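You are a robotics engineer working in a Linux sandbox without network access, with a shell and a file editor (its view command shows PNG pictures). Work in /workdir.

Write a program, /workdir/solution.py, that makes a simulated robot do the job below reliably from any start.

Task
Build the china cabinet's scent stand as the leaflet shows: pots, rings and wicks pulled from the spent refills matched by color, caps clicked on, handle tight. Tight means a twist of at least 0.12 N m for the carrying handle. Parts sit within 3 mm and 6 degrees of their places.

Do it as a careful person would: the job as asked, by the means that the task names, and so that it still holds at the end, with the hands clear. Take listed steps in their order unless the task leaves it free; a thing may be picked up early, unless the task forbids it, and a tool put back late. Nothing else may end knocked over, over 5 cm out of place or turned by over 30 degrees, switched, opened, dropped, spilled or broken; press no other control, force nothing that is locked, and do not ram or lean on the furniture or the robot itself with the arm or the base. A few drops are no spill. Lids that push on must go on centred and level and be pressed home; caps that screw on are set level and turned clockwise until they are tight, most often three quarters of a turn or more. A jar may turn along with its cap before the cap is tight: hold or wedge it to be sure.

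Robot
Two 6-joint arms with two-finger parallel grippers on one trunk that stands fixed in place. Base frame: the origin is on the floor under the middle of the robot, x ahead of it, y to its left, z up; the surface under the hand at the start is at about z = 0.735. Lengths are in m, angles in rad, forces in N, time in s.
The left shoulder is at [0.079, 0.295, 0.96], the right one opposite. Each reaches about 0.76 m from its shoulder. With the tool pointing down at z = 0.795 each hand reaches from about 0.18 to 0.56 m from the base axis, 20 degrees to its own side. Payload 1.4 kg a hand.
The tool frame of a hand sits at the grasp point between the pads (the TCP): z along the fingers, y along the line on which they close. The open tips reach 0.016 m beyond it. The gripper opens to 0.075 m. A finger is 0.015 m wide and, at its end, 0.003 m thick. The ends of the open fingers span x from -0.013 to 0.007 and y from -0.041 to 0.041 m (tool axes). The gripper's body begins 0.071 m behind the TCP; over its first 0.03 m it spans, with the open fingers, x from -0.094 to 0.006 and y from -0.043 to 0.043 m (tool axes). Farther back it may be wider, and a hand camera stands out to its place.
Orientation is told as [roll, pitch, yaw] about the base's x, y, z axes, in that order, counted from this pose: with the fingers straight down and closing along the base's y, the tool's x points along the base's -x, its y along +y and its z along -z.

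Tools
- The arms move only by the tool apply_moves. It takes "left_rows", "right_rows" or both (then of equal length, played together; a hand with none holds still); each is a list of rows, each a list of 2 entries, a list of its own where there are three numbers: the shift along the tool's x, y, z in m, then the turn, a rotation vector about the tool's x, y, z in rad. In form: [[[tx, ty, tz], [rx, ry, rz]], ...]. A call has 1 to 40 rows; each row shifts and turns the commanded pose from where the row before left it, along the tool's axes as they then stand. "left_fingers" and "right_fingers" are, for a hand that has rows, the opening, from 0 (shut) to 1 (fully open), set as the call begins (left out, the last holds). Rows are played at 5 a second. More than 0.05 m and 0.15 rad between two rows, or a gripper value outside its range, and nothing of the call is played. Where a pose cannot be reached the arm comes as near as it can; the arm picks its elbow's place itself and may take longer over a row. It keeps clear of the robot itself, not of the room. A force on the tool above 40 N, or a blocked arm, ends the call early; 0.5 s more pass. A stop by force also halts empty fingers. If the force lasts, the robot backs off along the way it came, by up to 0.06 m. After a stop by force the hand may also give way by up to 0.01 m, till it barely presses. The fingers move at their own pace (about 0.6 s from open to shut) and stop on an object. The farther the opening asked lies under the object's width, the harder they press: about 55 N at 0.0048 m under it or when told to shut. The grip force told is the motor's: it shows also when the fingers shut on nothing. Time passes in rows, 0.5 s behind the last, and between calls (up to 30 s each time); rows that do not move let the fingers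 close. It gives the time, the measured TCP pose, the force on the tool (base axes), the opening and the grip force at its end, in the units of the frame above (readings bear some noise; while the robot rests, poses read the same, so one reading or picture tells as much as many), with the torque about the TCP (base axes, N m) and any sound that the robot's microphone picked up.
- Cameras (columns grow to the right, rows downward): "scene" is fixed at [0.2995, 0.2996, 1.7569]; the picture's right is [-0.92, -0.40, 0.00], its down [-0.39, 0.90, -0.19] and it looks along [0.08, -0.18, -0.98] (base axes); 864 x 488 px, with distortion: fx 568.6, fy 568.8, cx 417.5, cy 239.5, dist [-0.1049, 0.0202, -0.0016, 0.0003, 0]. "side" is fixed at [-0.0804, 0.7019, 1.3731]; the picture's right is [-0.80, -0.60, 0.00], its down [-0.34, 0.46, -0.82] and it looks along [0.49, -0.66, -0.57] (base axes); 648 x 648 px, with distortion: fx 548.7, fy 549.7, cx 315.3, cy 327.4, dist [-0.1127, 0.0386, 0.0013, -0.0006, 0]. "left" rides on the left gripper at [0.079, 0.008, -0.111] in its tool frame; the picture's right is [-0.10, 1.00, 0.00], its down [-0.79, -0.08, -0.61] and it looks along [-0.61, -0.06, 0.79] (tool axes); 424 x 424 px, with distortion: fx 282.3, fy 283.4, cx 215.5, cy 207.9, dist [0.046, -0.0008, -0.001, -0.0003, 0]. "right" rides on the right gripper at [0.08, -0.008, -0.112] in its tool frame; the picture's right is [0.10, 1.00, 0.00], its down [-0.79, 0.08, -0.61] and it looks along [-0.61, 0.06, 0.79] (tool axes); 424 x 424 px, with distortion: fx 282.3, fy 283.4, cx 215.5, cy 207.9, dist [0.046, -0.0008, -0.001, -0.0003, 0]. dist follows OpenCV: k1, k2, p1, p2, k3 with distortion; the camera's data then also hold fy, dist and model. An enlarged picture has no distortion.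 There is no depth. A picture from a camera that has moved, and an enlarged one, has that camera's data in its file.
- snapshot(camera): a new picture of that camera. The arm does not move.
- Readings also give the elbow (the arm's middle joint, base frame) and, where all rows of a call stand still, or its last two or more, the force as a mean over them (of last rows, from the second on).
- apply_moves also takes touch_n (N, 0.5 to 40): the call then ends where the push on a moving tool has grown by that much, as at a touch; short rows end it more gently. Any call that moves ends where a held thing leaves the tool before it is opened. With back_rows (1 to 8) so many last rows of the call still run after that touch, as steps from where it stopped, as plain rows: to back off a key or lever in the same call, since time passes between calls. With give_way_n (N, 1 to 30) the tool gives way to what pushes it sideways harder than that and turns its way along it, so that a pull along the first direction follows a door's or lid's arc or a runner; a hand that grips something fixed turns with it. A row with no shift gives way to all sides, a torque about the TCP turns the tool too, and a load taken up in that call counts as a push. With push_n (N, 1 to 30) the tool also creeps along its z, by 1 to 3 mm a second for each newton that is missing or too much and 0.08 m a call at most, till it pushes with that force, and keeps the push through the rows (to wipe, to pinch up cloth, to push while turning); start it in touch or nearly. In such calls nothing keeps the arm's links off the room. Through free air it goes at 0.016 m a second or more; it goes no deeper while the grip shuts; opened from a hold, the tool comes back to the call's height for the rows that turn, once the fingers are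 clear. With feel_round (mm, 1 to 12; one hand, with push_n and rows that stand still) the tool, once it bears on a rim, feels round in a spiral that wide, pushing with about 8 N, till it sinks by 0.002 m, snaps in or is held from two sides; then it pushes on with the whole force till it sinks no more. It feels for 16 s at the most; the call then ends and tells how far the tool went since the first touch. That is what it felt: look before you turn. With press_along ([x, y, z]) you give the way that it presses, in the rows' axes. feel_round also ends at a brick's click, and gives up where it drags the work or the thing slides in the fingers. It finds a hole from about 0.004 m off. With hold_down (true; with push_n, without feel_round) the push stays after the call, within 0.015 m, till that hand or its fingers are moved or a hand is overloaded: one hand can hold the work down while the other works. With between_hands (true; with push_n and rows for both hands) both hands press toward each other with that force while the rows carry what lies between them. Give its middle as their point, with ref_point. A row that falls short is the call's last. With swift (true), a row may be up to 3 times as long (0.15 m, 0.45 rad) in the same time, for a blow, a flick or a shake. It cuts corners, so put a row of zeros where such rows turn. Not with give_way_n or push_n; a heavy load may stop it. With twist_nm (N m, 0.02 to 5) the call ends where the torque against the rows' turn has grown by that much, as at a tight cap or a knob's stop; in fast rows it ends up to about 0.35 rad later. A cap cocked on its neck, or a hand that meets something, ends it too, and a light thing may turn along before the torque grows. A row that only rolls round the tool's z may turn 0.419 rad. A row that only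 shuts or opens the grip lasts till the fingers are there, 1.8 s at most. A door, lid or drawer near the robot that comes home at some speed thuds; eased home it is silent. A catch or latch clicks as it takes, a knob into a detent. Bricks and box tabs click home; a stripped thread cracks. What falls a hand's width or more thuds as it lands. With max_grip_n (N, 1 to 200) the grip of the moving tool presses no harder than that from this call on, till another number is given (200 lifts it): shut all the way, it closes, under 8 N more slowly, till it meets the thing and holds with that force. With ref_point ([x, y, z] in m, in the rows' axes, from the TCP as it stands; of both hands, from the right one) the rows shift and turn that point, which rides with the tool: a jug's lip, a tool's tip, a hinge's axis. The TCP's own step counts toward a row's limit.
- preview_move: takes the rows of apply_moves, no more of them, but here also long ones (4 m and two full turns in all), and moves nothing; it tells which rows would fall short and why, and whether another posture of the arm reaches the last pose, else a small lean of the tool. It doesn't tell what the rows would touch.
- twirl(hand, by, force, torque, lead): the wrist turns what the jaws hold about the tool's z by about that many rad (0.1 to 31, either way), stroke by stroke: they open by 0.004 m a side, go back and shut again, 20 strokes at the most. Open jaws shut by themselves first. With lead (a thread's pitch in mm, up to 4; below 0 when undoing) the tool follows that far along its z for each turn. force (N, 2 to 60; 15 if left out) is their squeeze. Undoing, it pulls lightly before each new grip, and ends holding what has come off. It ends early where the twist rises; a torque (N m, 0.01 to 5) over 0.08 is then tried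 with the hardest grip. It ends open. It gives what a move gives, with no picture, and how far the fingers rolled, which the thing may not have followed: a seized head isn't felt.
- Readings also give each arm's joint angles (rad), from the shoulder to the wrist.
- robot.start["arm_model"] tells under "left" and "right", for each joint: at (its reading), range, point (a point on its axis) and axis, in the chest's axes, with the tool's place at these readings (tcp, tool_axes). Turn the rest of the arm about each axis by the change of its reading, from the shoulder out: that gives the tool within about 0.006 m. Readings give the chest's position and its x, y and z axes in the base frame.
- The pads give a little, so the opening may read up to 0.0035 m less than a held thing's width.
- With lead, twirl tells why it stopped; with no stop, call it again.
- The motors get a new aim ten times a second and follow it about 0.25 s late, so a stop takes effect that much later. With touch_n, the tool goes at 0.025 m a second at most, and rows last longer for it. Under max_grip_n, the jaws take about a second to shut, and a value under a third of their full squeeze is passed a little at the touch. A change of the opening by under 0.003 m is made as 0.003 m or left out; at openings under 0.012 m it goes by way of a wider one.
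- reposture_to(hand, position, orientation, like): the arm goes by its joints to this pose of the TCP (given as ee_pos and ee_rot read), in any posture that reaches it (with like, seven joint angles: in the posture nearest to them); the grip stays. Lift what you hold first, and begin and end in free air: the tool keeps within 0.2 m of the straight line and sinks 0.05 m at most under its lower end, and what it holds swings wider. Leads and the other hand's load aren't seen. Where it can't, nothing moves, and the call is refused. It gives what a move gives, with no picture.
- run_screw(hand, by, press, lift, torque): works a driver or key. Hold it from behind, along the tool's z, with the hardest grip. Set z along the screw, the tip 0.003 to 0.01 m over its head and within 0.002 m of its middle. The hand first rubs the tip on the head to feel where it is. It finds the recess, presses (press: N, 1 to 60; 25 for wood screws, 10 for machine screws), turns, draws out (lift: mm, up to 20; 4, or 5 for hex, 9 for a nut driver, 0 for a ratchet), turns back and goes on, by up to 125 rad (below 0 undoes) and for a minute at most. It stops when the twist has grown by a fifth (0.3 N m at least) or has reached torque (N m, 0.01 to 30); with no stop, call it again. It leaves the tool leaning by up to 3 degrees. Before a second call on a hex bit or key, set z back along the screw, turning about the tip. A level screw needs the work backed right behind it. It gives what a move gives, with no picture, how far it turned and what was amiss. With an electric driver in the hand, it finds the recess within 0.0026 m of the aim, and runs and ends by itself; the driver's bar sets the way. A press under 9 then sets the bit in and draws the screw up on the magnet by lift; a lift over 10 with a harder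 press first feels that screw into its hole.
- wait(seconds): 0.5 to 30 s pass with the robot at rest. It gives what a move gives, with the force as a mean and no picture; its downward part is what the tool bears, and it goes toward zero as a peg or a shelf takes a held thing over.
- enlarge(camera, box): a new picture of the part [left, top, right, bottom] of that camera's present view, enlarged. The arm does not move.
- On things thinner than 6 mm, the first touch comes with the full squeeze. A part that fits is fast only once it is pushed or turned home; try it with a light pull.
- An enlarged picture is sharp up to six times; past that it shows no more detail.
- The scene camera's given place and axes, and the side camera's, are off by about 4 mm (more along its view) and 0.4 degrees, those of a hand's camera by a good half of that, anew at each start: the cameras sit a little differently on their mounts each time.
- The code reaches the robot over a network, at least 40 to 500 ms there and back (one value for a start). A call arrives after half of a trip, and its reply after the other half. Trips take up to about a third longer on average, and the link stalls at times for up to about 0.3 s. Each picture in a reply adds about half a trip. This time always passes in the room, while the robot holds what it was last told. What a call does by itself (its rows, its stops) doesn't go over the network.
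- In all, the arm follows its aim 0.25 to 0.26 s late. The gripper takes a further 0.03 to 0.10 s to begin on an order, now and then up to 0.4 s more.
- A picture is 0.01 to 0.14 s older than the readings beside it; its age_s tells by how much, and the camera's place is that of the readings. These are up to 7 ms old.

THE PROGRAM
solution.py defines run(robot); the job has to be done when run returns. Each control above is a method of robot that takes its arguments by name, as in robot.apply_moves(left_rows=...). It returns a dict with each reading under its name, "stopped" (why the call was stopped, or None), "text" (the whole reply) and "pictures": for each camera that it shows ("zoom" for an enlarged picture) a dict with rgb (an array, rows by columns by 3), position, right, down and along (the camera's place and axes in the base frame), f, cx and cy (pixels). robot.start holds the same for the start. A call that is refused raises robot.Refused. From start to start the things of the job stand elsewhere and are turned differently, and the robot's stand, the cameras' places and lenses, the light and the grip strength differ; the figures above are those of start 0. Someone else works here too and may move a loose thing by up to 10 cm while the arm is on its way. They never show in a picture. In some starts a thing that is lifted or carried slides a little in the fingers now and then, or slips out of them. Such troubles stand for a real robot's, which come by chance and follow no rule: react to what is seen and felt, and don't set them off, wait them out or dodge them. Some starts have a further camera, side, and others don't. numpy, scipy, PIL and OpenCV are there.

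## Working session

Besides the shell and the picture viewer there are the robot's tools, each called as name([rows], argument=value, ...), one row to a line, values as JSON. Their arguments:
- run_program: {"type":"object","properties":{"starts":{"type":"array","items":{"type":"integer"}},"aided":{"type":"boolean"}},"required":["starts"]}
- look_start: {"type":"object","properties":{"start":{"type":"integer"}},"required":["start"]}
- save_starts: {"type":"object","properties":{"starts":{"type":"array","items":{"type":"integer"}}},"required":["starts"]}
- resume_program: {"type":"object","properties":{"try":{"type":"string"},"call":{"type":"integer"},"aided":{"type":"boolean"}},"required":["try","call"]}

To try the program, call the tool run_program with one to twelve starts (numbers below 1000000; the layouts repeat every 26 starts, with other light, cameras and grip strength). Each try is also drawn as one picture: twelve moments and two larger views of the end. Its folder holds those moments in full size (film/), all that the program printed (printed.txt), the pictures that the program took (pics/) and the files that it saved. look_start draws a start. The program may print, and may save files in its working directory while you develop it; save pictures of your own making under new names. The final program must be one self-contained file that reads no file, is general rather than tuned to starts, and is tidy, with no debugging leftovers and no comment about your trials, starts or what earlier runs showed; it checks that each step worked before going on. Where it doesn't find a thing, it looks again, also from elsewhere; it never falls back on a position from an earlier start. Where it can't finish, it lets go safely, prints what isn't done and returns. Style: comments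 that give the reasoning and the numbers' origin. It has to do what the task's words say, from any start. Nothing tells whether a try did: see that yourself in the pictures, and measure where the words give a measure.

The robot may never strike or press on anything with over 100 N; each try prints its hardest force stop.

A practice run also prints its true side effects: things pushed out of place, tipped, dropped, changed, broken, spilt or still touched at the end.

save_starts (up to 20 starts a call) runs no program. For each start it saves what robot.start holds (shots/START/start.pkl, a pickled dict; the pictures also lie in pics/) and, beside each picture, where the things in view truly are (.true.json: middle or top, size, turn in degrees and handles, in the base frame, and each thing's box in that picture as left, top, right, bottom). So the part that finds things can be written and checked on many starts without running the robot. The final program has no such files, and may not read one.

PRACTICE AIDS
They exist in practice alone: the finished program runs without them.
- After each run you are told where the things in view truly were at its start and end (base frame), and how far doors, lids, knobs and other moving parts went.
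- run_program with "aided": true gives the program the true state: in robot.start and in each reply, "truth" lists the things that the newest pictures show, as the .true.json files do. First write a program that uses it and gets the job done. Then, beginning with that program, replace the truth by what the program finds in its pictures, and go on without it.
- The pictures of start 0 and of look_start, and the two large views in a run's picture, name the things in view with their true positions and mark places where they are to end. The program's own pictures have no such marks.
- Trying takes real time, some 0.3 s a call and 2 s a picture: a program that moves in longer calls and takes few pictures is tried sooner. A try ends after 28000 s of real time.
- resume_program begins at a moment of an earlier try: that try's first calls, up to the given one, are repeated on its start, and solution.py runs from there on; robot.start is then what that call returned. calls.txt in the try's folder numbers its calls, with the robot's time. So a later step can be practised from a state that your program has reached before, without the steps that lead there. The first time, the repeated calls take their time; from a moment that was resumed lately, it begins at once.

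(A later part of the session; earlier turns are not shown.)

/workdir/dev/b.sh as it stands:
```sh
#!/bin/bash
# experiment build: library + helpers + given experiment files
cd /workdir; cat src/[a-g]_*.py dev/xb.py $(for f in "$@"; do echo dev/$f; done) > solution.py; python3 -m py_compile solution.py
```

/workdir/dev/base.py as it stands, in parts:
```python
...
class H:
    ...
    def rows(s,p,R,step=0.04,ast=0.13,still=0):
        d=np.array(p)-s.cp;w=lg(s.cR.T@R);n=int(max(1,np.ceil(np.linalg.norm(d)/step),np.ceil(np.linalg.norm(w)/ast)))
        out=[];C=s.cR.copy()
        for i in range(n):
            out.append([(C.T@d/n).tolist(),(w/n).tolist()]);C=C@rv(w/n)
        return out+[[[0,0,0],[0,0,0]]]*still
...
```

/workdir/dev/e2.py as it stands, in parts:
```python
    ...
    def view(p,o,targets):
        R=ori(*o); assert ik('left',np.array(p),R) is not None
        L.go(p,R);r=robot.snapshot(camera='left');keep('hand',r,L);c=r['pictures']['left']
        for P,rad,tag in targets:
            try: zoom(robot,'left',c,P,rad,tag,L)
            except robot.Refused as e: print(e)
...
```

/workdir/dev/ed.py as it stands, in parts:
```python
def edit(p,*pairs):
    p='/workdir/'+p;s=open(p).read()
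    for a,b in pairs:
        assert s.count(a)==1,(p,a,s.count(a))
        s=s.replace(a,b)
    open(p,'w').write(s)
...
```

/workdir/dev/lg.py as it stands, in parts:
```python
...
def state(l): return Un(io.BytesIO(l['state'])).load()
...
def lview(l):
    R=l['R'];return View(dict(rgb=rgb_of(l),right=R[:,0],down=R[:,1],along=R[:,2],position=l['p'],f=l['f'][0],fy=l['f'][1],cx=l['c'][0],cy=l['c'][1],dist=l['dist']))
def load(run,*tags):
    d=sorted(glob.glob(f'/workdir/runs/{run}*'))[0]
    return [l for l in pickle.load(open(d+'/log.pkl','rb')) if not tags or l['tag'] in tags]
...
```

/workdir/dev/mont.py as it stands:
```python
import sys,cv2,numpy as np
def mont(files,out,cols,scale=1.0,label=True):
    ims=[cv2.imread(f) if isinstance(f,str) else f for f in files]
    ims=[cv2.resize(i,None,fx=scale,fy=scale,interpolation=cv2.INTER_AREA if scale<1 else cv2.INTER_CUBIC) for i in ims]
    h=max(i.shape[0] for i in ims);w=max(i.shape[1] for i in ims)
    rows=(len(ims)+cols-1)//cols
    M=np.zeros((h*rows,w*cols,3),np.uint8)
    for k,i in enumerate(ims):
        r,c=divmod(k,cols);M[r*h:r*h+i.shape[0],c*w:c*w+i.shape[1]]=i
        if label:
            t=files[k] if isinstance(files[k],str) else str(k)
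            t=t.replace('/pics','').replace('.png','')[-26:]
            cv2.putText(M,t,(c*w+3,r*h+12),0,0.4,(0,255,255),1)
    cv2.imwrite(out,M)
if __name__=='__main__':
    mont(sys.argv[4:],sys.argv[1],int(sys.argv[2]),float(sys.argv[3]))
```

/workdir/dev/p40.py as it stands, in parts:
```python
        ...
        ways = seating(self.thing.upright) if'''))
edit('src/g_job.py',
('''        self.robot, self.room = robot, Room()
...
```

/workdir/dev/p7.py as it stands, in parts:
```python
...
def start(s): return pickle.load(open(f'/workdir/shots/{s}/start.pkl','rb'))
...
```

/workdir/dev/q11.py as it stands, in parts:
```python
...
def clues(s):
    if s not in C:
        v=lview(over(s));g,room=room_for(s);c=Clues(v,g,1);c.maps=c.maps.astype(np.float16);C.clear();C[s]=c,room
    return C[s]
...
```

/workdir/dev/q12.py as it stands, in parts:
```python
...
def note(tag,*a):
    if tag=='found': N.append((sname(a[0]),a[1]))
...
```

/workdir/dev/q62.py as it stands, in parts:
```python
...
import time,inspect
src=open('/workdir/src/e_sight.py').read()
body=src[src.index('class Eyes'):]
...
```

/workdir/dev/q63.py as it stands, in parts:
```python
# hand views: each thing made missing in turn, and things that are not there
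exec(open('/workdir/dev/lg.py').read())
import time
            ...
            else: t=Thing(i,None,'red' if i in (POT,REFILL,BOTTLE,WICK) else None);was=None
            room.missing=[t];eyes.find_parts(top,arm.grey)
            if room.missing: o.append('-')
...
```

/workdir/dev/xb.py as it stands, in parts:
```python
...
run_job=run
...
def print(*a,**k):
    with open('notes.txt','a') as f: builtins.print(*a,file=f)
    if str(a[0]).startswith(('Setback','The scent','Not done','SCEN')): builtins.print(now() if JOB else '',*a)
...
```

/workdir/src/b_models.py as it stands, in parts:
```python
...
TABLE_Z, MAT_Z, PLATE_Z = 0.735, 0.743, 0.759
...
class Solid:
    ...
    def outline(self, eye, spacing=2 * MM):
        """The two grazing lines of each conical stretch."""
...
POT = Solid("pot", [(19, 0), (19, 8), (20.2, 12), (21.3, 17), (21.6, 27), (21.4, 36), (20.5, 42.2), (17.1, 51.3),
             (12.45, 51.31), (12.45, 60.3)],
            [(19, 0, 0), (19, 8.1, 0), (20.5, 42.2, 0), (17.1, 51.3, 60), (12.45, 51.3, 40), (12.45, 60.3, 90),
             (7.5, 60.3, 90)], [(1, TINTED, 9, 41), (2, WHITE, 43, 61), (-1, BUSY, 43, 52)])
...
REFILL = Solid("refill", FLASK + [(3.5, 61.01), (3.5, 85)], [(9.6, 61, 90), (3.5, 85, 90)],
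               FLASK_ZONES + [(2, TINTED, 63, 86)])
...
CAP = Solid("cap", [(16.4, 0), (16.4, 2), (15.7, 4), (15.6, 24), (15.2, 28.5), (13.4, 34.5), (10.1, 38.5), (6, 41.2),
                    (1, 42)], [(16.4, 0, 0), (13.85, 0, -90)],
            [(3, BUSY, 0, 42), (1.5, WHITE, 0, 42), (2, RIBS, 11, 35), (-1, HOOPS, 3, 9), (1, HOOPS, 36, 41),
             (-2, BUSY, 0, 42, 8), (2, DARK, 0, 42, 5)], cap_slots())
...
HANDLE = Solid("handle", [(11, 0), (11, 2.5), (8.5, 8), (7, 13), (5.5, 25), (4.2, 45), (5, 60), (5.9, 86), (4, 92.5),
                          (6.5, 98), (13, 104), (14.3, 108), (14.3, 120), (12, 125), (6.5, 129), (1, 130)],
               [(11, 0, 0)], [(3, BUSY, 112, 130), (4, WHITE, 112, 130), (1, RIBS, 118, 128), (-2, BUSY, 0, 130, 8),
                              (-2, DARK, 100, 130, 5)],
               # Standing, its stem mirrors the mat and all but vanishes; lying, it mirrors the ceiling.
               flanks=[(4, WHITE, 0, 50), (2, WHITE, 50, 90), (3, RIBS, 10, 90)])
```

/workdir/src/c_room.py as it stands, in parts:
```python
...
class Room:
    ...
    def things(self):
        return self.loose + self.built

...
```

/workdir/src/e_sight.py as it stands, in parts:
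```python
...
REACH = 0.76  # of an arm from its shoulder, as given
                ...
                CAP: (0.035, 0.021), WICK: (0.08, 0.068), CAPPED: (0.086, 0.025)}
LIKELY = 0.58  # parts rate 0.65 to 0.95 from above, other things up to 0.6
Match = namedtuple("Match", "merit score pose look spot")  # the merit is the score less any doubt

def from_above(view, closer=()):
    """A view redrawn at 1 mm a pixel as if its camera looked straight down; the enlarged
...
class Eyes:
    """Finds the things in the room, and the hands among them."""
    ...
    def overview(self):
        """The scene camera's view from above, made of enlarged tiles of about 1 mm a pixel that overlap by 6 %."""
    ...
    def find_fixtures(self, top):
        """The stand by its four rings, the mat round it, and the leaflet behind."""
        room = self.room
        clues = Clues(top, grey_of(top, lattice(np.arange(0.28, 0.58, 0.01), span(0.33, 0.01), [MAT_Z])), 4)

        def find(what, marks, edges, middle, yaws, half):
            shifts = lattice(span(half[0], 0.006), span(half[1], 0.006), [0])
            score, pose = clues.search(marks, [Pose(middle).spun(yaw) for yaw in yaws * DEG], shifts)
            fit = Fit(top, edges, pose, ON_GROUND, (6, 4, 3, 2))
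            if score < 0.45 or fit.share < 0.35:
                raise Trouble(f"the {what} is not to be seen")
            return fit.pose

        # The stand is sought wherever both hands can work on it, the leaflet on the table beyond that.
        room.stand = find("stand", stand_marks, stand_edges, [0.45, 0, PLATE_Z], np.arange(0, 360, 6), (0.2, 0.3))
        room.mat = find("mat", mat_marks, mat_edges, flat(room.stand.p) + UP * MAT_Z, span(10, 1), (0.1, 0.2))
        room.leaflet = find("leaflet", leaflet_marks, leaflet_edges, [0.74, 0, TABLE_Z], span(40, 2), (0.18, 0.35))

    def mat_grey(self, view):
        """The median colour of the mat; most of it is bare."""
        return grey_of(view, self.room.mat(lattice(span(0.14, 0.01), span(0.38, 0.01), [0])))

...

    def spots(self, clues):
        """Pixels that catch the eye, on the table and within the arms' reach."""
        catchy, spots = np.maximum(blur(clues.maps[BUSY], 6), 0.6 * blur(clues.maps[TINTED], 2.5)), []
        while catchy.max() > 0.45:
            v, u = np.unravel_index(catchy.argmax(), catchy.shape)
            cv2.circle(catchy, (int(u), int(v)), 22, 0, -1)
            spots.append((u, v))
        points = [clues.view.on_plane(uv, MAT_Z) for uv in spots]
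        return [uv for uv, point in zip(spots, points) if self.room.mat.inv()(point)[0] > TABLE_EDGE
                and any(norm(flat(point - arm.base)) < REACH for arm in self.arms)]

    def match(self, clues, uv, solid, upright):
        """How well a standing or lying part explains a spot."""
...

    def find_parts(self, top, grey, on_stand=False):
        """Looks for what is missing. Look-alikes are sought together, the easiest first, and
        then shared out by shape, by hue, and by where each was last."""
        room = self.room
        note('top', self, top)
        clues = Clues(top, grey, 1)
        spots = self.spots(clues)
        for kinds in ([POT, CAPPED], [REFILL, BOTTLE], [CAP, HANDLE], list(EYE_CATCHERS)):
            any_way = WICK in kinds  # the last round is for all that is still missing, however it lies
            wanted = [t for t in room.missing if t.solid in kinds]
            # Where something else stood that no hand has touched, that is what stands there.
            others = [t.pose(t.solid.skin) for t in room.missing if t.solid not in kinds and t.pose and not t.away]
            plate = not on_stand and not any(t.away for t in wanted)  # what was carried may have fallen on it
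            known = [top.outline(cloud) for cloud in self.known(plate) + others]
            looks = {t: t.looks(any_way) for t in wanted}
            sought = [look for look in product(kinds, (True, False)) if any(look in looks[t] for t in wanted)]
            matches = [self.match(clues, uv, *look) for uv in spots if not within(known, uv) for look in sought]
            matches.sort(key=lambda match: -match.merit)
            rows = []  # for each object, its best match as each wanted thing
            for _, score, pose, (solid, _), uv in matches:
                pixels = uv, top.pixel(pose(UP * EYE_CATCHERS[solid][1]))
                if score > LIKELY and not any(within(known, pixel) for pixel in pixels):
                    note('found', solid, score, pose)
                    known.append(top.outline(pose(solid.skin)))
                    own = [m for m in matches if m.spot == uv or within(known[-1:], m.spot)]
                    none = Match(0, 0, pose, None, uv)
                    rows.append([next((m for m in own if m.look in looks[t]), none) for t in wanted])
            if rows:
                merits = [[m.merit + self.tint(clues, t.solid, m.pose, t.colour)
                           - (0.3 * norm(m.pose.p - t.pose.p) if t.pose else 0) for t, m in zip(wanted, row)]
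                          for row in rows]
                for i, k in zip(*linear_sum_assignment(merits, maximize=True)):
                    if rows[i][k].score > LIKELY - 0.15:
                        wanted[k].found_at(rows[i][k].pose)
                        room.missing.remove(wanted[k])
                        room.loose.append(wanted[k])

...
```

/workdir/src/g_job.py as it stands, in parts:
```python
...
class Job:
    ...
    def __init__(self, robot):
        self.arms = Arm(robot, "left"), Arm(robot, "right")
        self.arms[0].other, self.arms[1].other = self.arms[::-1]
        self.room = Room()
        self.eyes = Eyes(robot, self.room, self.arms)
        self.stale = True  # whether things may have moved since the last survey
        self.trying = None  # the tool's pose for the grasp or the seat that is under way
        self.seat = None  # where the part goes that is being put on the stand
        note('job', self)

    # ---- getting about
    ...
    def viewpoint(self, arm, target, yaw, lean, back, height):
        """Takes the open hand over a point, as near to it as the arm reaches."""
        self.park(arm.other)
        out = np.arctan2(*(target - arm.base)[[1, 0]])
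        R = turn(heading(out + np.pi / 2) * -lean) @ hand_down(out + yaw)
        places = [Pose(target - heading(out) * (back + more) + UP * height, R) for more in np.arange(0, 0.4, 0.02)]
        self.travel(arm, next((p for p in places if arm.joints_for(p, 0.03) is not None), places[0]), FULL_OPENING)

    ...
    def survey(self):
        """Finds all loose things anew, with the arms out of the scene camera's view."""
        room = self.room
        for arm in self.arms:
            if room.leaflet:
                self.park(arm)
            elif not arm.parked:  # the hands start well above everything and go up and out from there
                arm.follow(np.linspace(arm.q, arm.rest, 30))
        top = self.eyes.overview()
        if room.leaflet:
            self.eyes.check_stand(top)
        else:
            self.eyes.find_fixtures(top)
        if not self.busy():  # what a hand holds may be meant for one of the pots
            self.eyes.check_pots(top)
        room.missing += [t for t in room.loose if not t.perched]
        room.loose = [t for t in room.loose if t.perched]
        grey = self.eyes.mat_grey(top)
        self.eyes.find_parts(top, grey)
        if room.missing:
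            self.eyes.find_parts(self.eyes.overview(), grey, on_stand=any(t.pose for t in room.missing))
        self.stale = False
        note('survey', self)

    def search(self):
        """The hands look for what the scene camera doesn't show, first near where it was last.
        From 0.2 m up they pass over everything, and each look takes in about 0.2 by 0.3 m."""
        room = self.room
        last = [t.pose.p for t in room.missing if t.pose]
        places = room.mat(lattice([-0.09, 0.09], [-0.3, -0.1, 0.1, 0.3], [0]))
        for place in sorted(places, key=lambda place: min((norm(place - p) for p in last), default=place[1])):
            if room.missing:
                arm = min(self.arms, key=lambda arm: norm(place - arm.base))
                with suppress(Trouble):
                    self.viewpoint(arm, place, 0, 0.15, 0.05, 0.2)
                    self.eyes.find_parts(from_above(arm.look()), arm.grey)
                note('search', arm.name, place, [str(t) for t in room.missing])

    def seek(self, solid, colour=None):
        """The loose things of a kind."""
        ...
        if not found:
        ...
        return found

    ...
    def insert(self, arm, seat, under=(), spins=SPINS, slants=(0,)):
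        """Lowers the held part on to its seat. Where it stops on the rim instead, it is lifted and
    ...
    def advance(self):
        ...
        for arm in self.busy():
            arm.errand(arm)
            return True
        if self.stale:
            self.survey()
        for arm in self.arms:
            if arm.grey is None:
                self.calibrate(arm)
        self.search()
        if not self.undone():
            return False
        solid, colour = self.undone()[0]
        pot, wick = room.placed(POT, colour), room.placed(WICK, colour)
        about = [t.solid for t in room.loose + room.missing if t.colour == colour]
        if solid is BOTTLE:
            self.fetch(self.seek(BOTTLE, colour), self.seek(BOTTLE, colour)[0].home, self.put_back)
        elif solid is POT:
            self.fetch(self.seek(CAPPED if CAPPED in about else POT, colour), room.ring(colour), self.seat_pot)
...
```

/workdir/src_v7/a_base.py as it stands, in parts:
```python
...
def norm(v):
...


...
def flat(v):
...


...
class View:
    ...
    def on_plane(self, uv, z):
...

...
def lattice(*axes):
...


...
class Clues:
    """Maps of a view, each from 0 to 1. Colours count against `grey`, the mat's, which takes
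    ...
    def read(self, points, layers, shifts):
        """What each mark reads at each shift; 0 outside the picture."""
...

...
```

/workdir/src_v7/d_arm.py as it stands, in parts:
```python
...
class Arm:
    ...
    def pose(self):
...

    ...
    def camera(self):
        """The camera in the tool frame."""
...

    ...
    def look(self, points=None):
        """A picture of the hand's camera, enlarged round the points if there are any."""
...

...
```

```bash
cd /workdir; cat > /tmp/ed1.py <<'E'
import sys;sys.path.insert(0,'/workdir/dev')
from ed import edit
edit('src/e_sight.py',
('''    def spots(self, clues):
        """Pixels that catch the eye, on the table and within the arms' reach."""
''','''    def spots(self, clues, far):
        """Pixels that catch the eye: on the table, within the arms' reach and not too far from the camera."""
'''),
('''                and any(norm(flat(point - arm.base)) < REACH for arm in self.arms)]
''','''                and any(norm(flat(point - arm.base)) < REACH for arm in self.arms)
                and norm(point - clues.view.pose.p) < far]
'''),
('''    def find_parts(self, top, grey, on_stand=False):
        """Looks for what is missing. Look-alikes are sought together, the easiest first, and
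        then shared out by shape, by hue, and by where each was last."""
''','''    def find_parts(self, top, grey, on_stand=False, far=np.inf, least=0.0):
        """Looks for what is missing, among matches of at least this merit. Look-alikes are sought
        together, the easiest first, and then shared out by shape, by hue, and by where each was last."""
'''),
('spots = self.spots(clues)\n','spots = self.spots(clues, far)\n'),
('for _, score, pose, (solid, _), uv in matches:','for merit, score, pose, (solid, _), uv in matches:'),
('if score > LIKELY and not any(','if score > LIKELY and merit > least and not any('))
E
python3 /tmp/ed1.py; sed -i 's/eyes.find_parts(top,arm.grey)/eyes.find_parts(top,arm.grey,far=.43)/' dev/q63.py
(OMP_NUM_THREADS=1 timeout 560 python3 dev/q63.py 055_start292 055_start5 > tmp/q62a.txt &  OMP_NUM_THREADS=1 timeout 560 python3 dev/q63.py 055_start283 055_start12 > tmp/q62b.txt; wait); cat tmp/q62a.txt tmp/q62b.txt | grep -v "pot \| - - - - - - - -"
```

```text
055_start292 39
   yellow refill . . . - . 2mm/0d/0.91 . 4mm/0d/0.88
   red refill . . . - . . 5mm/0d/0.63 6mm/0d/0.86
   purple refill . 1mm/0d/0.83 . - . - . .
   green refill - 4mm/0d/0.85 . . . - . .
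   handle FALSE[ 0.61 -0.03  0.75]l/0.67 - FALSE[ 0.62 -0.07  0.75]l/0.67 - - - . .
   cap . - FALSE[ 0.56 -0.06  0.76]l/0.79 FALSE[ 0.55 -0.06  0.76]l/0.69 3mm/0d/0.71 - 6mm/0d/0.67 -
   cap 1mm/0d/0.84 - FALSE[ 0.56 -0.06  0.76]l/0.79 . . - . .
   cap . - FALSE[ 0.56 -0.06  0.76]l/0.79 FALSE[ 0.55 -0.06  0.76]l/0.69 10mm/90d/0.66 - 7mm/90d/0.62 -
   NO red empty refill - - - - - FALSE[0.27 0.17 0.76]l/0.59 - -
   NO cap FALSE[ 0.56 -0.06  0.76]l/0.75 - FALSE[ 0.56 -0.06  0.76]l/0.79 FALSE[ 0.55 -0.06  0.76]l/0.69 - - - -
   NO handle FALSE[ 0.61 -0.03  0.75]l/0.67 - FALSE[ 0.62 -0.07  0.75]l/0.67 - - - - -
055_start5 34
   red refill . . . - . . FALSE[0.54 0.55 0.76]l/0.60 8mm/0d/0.88
   purple refill . 3mm/0d/0.86 . 0mm/0d/0.66 . - . .
   green refill - 4mm/0d/0.86 . . . - . .
   yellow refill . . . - . 3mm/0d/0.91 . 6mm/0d/0.85
   cap 10mm/90d/0.78 - 2mm/0d/0.79 6mm/15d/0.63 - - . .
   cap . - - - 1mm/0d/0.80 13mm/105d/0.58 6mm/0d/0.72 -
   cap . - - - 0mm/0d/0.73 - 5mm/0d/0.72 -
   cap - - 9mm/0d/0.64 - - - . .
   handle . - - - - - . .
   NO red refill - - - - - - FALSE[0.54 0.55 0.76]l/0.60 -
055_start12 34
   green refill 7mm/0d/0.87 - . . - . . .
   yellow refill . . - . 1mm/0d/0.77 . 6mm/0d/0.88 .
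   purple refill 8mm/0d/0.87 . 2mm/0d/0.81 . - . . .
   red refill . . - . . . 5mm/0d/0.89 FALSE[0.56 0.47 0.76]l/0.59
   cap - 9mm/0d/0.77 - 2mm/0d/0.76 - - . .
   handle - . - - - - - .
   cap . . - - 2mm/15d/0.71 3mm/15d/0.78 - 7mm/0d/0.71
   cap . . - - - 3mm/0d/0.75 - 9mm/0d/0.70
   cap - - - 5mm/0d/0.67 - - - .
   NO red refill - - - - - - - FALSE[0.56 0.47 0.76]l/0.59
055_start283 43
   green refill 3mm/0d/0.85 - . . - . . .
   red refill . . - . . . 5mm/0d/0.85 1mm/0d/0.78
   yellow refill . . - . 2mm/0d/0.87 . 4mm/0d/0.90 .
   purple refill 0mm/0d/0.85 . 4mm/0d/0.65 . - . . .
   cap - 9mm/0d/0.64 - 1mm/0d/0.75 - FALSE[0.6  0.28 0.76]l/0.72 . .
   cap 5mm/0d/0.69 1mm/0d/0.79 3mm/0d/0.75 2mm/0d/0.77 - . . .
   handle - - - - - FALSE[0.68 0.28 0.75]l/0.64 . .
   cap - . - - - 3mm/0d/0.73 - 3mm/0d/0.77
   NO red refill - - - - - - - FALSE[0.55 0.58 0.76]l/0.60
   NO red empty refill - - - - - FALSE[0.66 0.29 0.76]l/0.58 - FALSE[0.62 0.28 0.76]l/0.61
   NO cap - - - - - FALSE[0.6  0.28 0.76]l/0.72 - FALSE[0.6  0.29 0.76]l/0.72
   NO handle - - - - - FALSE[0.68 0.28 0.75]l/0.64 - FALSE[0.65 0.24 0.75]l/0.67
```

```bash
cd /workdir; cat > /tmp/ed1.py <<'E'
import sys;sys.path.insert(0,'/workdir/dev')
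from ed import edit
edit('src/g_job.py',
('''        room = self.room
        last = [t.pose.p for t in room.missing if t.pose]
''','''        room, searches = self.room, []
        last = [t.pose.p for t in room.missing if t.pose]
'''),
('''                    self.eyes.find_parts(from_above(arm.look()), arm.grey)
                note('search', arm.name, place, [str(t) for t in room.missing])
''','''                    # Farther than 0.44 m, the camera sees things at more than 50 degrees and mistakes them.
                    searches.append(partial(self.eyes.find_parts, from_above(arm.look()), arm.grey, far=0.44))
                    searches[-1](least=SURE)
                note('search', arm.name, place, [str(t) for t in room.missing])
        for search in searches:
            if room.missing:
                search(least=LIKELY)
'''))
edit('src/e_sight.py',
('''LIKELY = 0.58  # parts rate 0.65 to 0.95 from above, other things up to 0.6
''','''LIKELY, SURE = 0.58, 0.7  # parts rate 0.65 to 0.95 from above, other things up to 0.6, or a little more from a hand
'''))
E
python3 /tmp/ed1.py; sed -n '/def search/,/def seek/p' src/g_job.py; dev/b.sh full.py; OMP_NUM_THREADS=1 timeout 500 python3 dev/q12.py | tail -30 | cut -c1-200
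```

```text
    def search(self):
        """The hands look for what the scene camera doesn't show, first near where it was last.
        From 0.2 m up they pass over everything, and each look takes in about 0.2 by 0.3 m."""
        room, searches = self.room, []
        last = [t.pose.p for t in room.missing if t.pose]
        places = room.mat(lattice([-0.09, 0.09], [-0.3, -0.1, 0.1, 0.3], [0]))
        for place in sorted(places, key=lambda place: min((norm(place - p) for p in last), default=place[1])):
            if room.missing:
                arm = min(self.arms, key=lambda arm: norm(place - arm.base))
                with suppress(Trouble):
                    self.viewpoint(arm, place, 0, 0.15, 0.05, 0.2)
                    # Farther than 0.44 m, the camera sees things at more than 50 degrees and mistakes them.
                    searches.append(partial(self.eyes.find_parts, from_above(arm.look()), arm.grey, far=0.44))
                    searches[-1](least=SURE)
                note('search', arm.name, place, [str(t) for t in room.missing])
        for search in searches:
            if room.missing:
                search(least=LIKELY)

    def seek(self, solid, colour=None):
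0 6.6 missing [] [] 3.3 [('C', 0.85), ('C', 0.83), ('C', 0.81), ('H', 0.78), ('C', 0.75)]
1 6.1 missing [] [] 2.8 [('C', 0.83), ('H', 0.82), ('C', 0.82), ('C', 0.81), ('C', 0.8)]
2 11.6 missing [] [] 2.1 [('C', 0.82), ('H', 0.81), ('C', 0.78), ('C', 0.76), ('C', 0.75)]
3 6.1 missing [] [] 4.1 [('C', 0.82), ('C', 0.8), ('C', 0.8), ('C', 0.77), ('H', 0.74)]
4 5.6 missing [] [] 4.5 [('C', 0.8), ('C', 0.78), ('C', 0.78), ('C', 0.77), ('H', 0.73)]
5 8.8 missing [] [] 5.0 [('C', 0.79), ('C', 0.78), ('C', 0.78), ('C', 0.77), ('H', 0.73)]
6 6.4 missing [] [] 2.2 [('C', 0.81), ('C', 0.78), ('C', 0.78), ('C', 0.77), ('H', 0.69)]
7 6.8 missing [] [] 4.4 [('C', 0.82), ('H', 0.8), ('C', 0.8), ('C', 0.78), ('C', 0.77)]
8 7.5 missing [] [] 1.3 [('C', 0.83), ('C', 0.83), ('H', 0.8), ('C', 0.79), ('C', 0.78)]
9 9.7 missing [] [] 2.8 [('C', 0.8), ('C', 0.79), ('H', 0.79), ('C', 0.79), ('C', 0.75)]
10 6.2 missing [] [] 2.4 [('C', 0.84), ('H', 0.82), ('C', 0.78), ('C', 0.77), ('C', 0.75)]
11 8.6 missing [] [] 3.1 [('H', 0.83), ('C', 0.82), ('C', 0.82), ('C', 0.8), ('C', 0.8)]
12 7.6 missing [] [] 4.1 [('C', 0.76), ('C', 0.75), ('C', 0.74), ('C', 0.74), ('H', 0.62)]
13 7.2 missing [] [] 3.1 [('C', 0.82), ('C', 0.8), ('H', 0.78), ('C', 0.77), ('C', 0.75)]
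14 7.9 missing [] [] 2.0 [('C', 0.83), ('C', 0.8), ('C', 0.79), ('C', 0.77), ('H', 0.75)]
15 12.2 missing [] [] 3.7 [('C', 0.82), ('C', 0.79), ('C', 0.74), ('C', 0.72), ('H', 0.71)]
16 9.1 missing [] [] 3.3 [('C', 0.83), ('C', 0.81), ('C', 0.8), ('H', 0.79), ('C', 0.77)]
17 5.0 missing [] [] 2.0 [('C', 0.84), ('C', 0.82), ('C', 0.8), ('H', 0.78), ('C', 0.76)]
18 11.9 missing [] [] 4.2 [('C', 0.82), ('C', 0.81), ('C', 0.79), ('C', 0.79), ('H', 0.78), ('H', 0.59)]
19 9.2 missing [] [] 3.5 [('C', 0.83), ('H', 0.82), ('C', 0.81), ('C', 0.81), ('C', 0.72)]
20 7.8 missing [] [] 3.2 [('C', 0.83), ('C', 0.79), ('C', 0.78), ('C', 0.78), ('H', 0.72)]
21 8.6 missing [] [] 2.3 [('C', 0.81), ('C', 0.8), ('H', 0.79), ('C', 0.79), ('C', 0.78)]
22 7.4 missing [] [] 3.1 [('C', 0.81), ('C', 0.8), ('H', 0.79), ('C', 0.75), ('C', 0.74)]
23 7.6 missing [] [] 2.5 [('C', 0.79), ('C', 0.77), ('C', 0.77), ('C', 0.76), ('H', 0.76)]
24 8.7 missing [] [] 2.6 [('C', 0.78), ('C', 0.77), ('C', 0.77), ('C', 0.75), ('H', 0.71)]
25 8.8 missing [] [] 2.6 [('C', 0.82), ('C', 0.81), ('C', 0.8), ('H', 0.75), ('C', 0.75)]
```

```bash
cd /workdir; cat > dev/q64.py <<'E'
# the standing handle's score in first surveys
exec(open('/workdir/dev/lg.py').read())
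F=[]
def note(tag,*a):
    if tag=='found': F.append(a)
D=sorted(d for d in glob.glob('/workdir/runs/0[2-5]*') if os.path.exists(d+'/log.pkl'))
seen=set()
for d in D[int(sys.argv[1])::2]:
    s=d.split('start')[1]
    if s in seen: continue
    try: L=load(os.path.basename(d),'top');l=L[0];eyes,=state(l)
    except Exception as e: continue
    if len(eyes.room.missing)!=13: continue
    seen.add(s)
    v=lview(l);room=eyes.room
    for t in room.missing: t.contents=[]
    clues=Clues(v,eyes.mat_grey(v),1);p=room.mat([.115,0,0])
    sp=[uv for uv in eyes.spots(clues,9) if norm(flat(v.on_plane(uv,MAT_Z+.12)-p))<.05]
    ms=[eyes.match(clues,uv,HANDLE,True) for uv in sp]
    m=max(ms,key=lambda m:m.score) if ms else None
    print(os.path.basename(d),int(s)%26,m and round(m.score,2),m and (m.pose.p-p).round(3),v.pose.p.round(2),flush=True)
E
(OMP_NUM_THREADS=1 timeout 560 python3 dev/q64.py 0 > tmp/q62a.txt &  OMP_NUM_THREADS=1 timeout 560 python3 dev/q64.py 1 > tmp/q62b.txt; wait); cat tmp/q62a.txt tmp/q62b.txt | sort -k3 -n | head -20;  cat tmp/q62a.txt tmp/q62b.txt | wc -l
```

```text
054_start288 2 0.64 [0.001 0.001 0.   ] [ 0.17 -0.41  2.1 ]
034_start73 21 0.67 [ 0.     0.007 -0.   ] [0.8  0.51 1.61]
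038_start205 23 0.67 [-0.001  0.003  0.   ] [0.42 0.43 1.74]
031_start114 10 0.68 [ 0.001 -0.     0.   ] [ 0.17 -0.13  1.83]
028_start107 3 0.69 [-0.    -0.001 -0.   ] [0.55 0.32 1.7 ]
027_start83 5 0.7 [-0.     0.002 -0.   ] [0.27 0.49 2.07]
031_start113 9 0.71 [0.001 0.001 0.   ] [ 0.42 -0.23  1.79]
031_start128 24 0.71 [0.001 0.002 0.   ] [0.35 0.47 1.8 ]
034_start57 5 0.71 [-0.     0.001  0.   ] [0.37 0.19 1.75]
035_start56 4 0.71 [ 0.002 -0.002 -0.   ] [0.29 0.29 1.7 ]
038_start221 13 0.71 [0. 0. 0.] [ 0.18 -0.05  1.86]
054_start286 0 0.71 [0.001 0.003 0.   ] [0.29 0.36 1.74]
027_start91 13 0.72 [-0.     0.001  0.   ] [0.38 0.21 1.89]
028_start104 0 0.73 [ 0.001 -0.001 -0.   ] [0.11 0.46 2.1 ]
031_start112 8 0.73 [0.001 0.001 0.   ] [0.66 0.23 1.75]
034_start75 23 0.73 [ 0.001 -0.    -0.   ] [0.28 0.27 1.77]
035_start53 1 0.73 [ 0.001  0.001 -0.   ] [0.5  0.36 1.74]
035_start62 10 0.73 [ 0.002  0.002 -0.   ] [0.64 0.33 1.72]
037_start135 5 0.73 [ 0.003 -0.003 -0.   ] [0.49 0.12 1.76]
037_start151 21 0.73 [ 0.002 -0.002  0.   ] [0.19 0.05 1.84]
86
```

```bash
cd /workdir; cat > /tmp/ed1.py <<'E'
import sys;sys.path.insert(0,'/workdir/dev')
from ed import edit
s=open('src/g_job.py').read()
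old=s[s.index('    def search(self):'):s.index('    def seek(self')]
edit('src/g_job.py',
(old,'''    def search(self):
        """The hands look for what the scene camera doesn't show, first near where it was last. From 0.2 m up
        they pass over everything. Failing a sure match, a poorer one will do: a close look follows anyway."""
        room, searches = self.room, [self.second_look]
        last = [t.pose.p for t in room.missing if t.pose]
        places = room.mat(lattice([-0.09, 0.09], [-0.3, -0.1, 0.1, 0.3], [0]))  # a look takes in 0.2 by 0.3 m
        for place in sorted(places, key=lambda place: min((norm(place - p) for p in last), default=place[1])):
            if room.missing:
                arm = min(self.arms, key=lambda arm: norm(place - arm.base))
                with suppress(Trouble):
                    self.viewpoint(arm, place, 0, 0.15, 0.05, 0.2)
                    # Beyond 0.44 m this camera sees the table at more than 50 degrees, and mistakes things.
                    searches.append(partial(self.eyes.find_parts, from_above(arm.look()), arm.grey, far=0.44))
                    searches[-1](least=SURE)
                note('search', arm.name, place, [str(t) for t in room.missing])
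        for least, search in product((LIKELY, POSSIBLE), searches):
            if room.missing:
                search(least=least)
                note('search again', least, [str(t) for t in room.missing])

'''),
('''            self.eyes.find_parts(self.eyes.overview(), grey, on_stand=any(t.pose for t in room.missing))
''','''            on_stand = any(t.pose for t in room.missing)
            self.second_look = partial(self.eyes.find_parts, self.eyes.overview(), grey, on_stand)
            self.second_look()
'''),
('''        self.seat = None  # where the part goes that is being put on the stand
''','''        self.seat = None  # where the part goes that is being put on the stand
        self.second_look = None  # searches the scene camera's last picture for what is still missing
'''),
('''        self.search()
''','''        if room.missing:
            self.search()
'''))
edit('src/e_sight.py',
('''LIKELY, SURE = 0.58, 0.7  # parts rate 0.65 to 0.95 from above, other things up to 0.6, or a little more from a hand
''','''POSSIBLE, LIKELY, SURE = 0.48, 0.58, 0.7  # parts in plain view rate 0.62 to 0.95 from above, other things up to 0.65
'''),
('least=0.0):\n        """Looks for what','least=LIKELY):\n        """Looks for what'),
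('if score > LIKELY and merit > least and not any(','if merit > least and not any('),
('if rows[i][k].score > LIKELY - 0.15:','if rows[i][k].score > least - 0.15:'))
E
python3 /tmp/ed1.py; sed -n '/def find_parts/,/def tint/p' src/e_sight.py; dev/b.sh full.py
```

```text
    def find_parts(self, top, grey, on_stand=False, far=np.inf, least=LIKELY):
        """Looks for what is missing, among matches of at least this merit. Look-alikes are sought
        together, the easiest first, and then shared out by shape, by hue, and by where each was last."""
        room = self.room
        note('top', self, top)
        clues = Clues(top, grey, 1)
        spots = self.spots(clues, far)
        for kinds in ([POT, CAPPED], [REFILL, BOTTLE], [CAP, HANDLE], list(EYE_CATCHERS)):
            any_way = WICK in kinds  # the last round is for all that is still missing, however it lies
            wanted = [t for t in room.missing if t.solid in kinds]
            # Where something else stood that no hand has touched, that is what stands there.
            others = [t.pose(t.solid.skin) for t in room.missing if t.solid not in kinds and t.pose and not t.away]
            plate = not on_stand and not any(t.away for t in wanted)  # what was carried may have fallen on it
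            known = [top.outline(cloud) for cloud in self.known(plate) + others]
            looks = {t: t.looks(any_way) for t in wanted}
            sought = [look for look in product(kinds, (True, False)) if any(look in looks[t] for t in wanted)]
            matches = [self.match(clues, uv, *look) for uv in spots if not within(known, uv) for look in sought]
            matches.sort(key=lambda match: -match.merit)
            rows = []  # for each object, its best match as each wanted thing
            for merit, score, pose, (solid, _), uv in matches:
                pixels = uv, top.pixel(pose(UP * EYE_CATCHERS[solid][1]))
                if merit > least and not any(within(known, pixel) for pixel in pixels):
                    note('found', solid, score, pose)
                    known.append(top.outline(pose(solid.skin)))
                    own = [m for m in matches if m.spot == uv or within(known[-1:], m.spot)]
                    none = Match(0, 0, pose, None, uv)
                    rows.append([next((m for m in own if m.look in looks[t]), none) for t in wanted])
            if rows:
                merits = [[m.merit + self.tint(clues, t.solid, m.pose, t.colour)
                           - (0.3 * norm(m.pose.p - t.pose.p) if t.pose else 0) for t, m in zip(wanted, row)]
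                          for row in rows]
                for i, k in zip(*linear_sum_assignment(merits, maximize=True)):
                    if rows[i][k].score > least - 0.15:
                        wanted[k].found_at(rows[i][k].pose)
                        room.missing.remove(wanted[k])
                        room.loose.append(wanted[k])

    @staticmethod
    def tint(clues, solid, pose, colour):
```

```bash
cd /workdir; cat > dev/e39.py <<'E'
# a whole job with blind spots painted into the scene camera's overview
import os
def scenario(tag,n):
    for i in range(999):
        try: os.mkdir(f'/workdir/tmp/{tag}_{i}');return i%n
        except FileExistsError: pass
def main(robot):
    kinds=[(),(CAP,),(POT,CAP),(REFILL,),(CAP,CAP),(REFILL,POT)][scenario('blind1',6)]
    real=Eyes.find_parts;blind=[];rng=np.random.default_rng(int(robot.start['left_ee_pos'][0]*1e5))
    def find(s,top,grey,*a,**k):
        if top.pose.p[2]>1.2:
            if not blind and not s.room.loose and not s.room.built:
                real(s,top,grey,*a,**k);picked=[]
                for kind in kinds:
                    c=[t for t in s.room.loose if t.solid is kind and t not in picked];t=c[rng.integers(len(c))];picked.append(t)
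                    blind.append(top.outline(t.pose(t.solid.skin)).astype(np.int32));print('SCEN blind',t,t.middle)
                    s.room.loose.remove(t);s.room.missing.append(t);t.pose=None
                blind.append(np.zeros((3,1,2),np.int32));return
            mask=np.zeros(top.rgb.shape[:2],np.uint8)
            for o in blind: cv2.fillConvexPoly(mask,o,255)
            top=copy.copy(top);top.rgb=cv2.inpaint(top.rgb,cv2.dilate(mask,np.ones((9,9),np.uint8)),5,cv2.INPAINT_TELEA)
            top.smooth=cv2.GaussianBlur(top.rgb.astype(np.float32),(0,0),.7)
        return real(s,top,grey,*a,**k)
    Eyes.find_parts=find
    LIMIT[:]=[2200,14000]
    run_job(robot)
E
dev/b.sh e39.py; mkdir tmp/blind1_x 2>/dev/null
```

```text
(no output)
```

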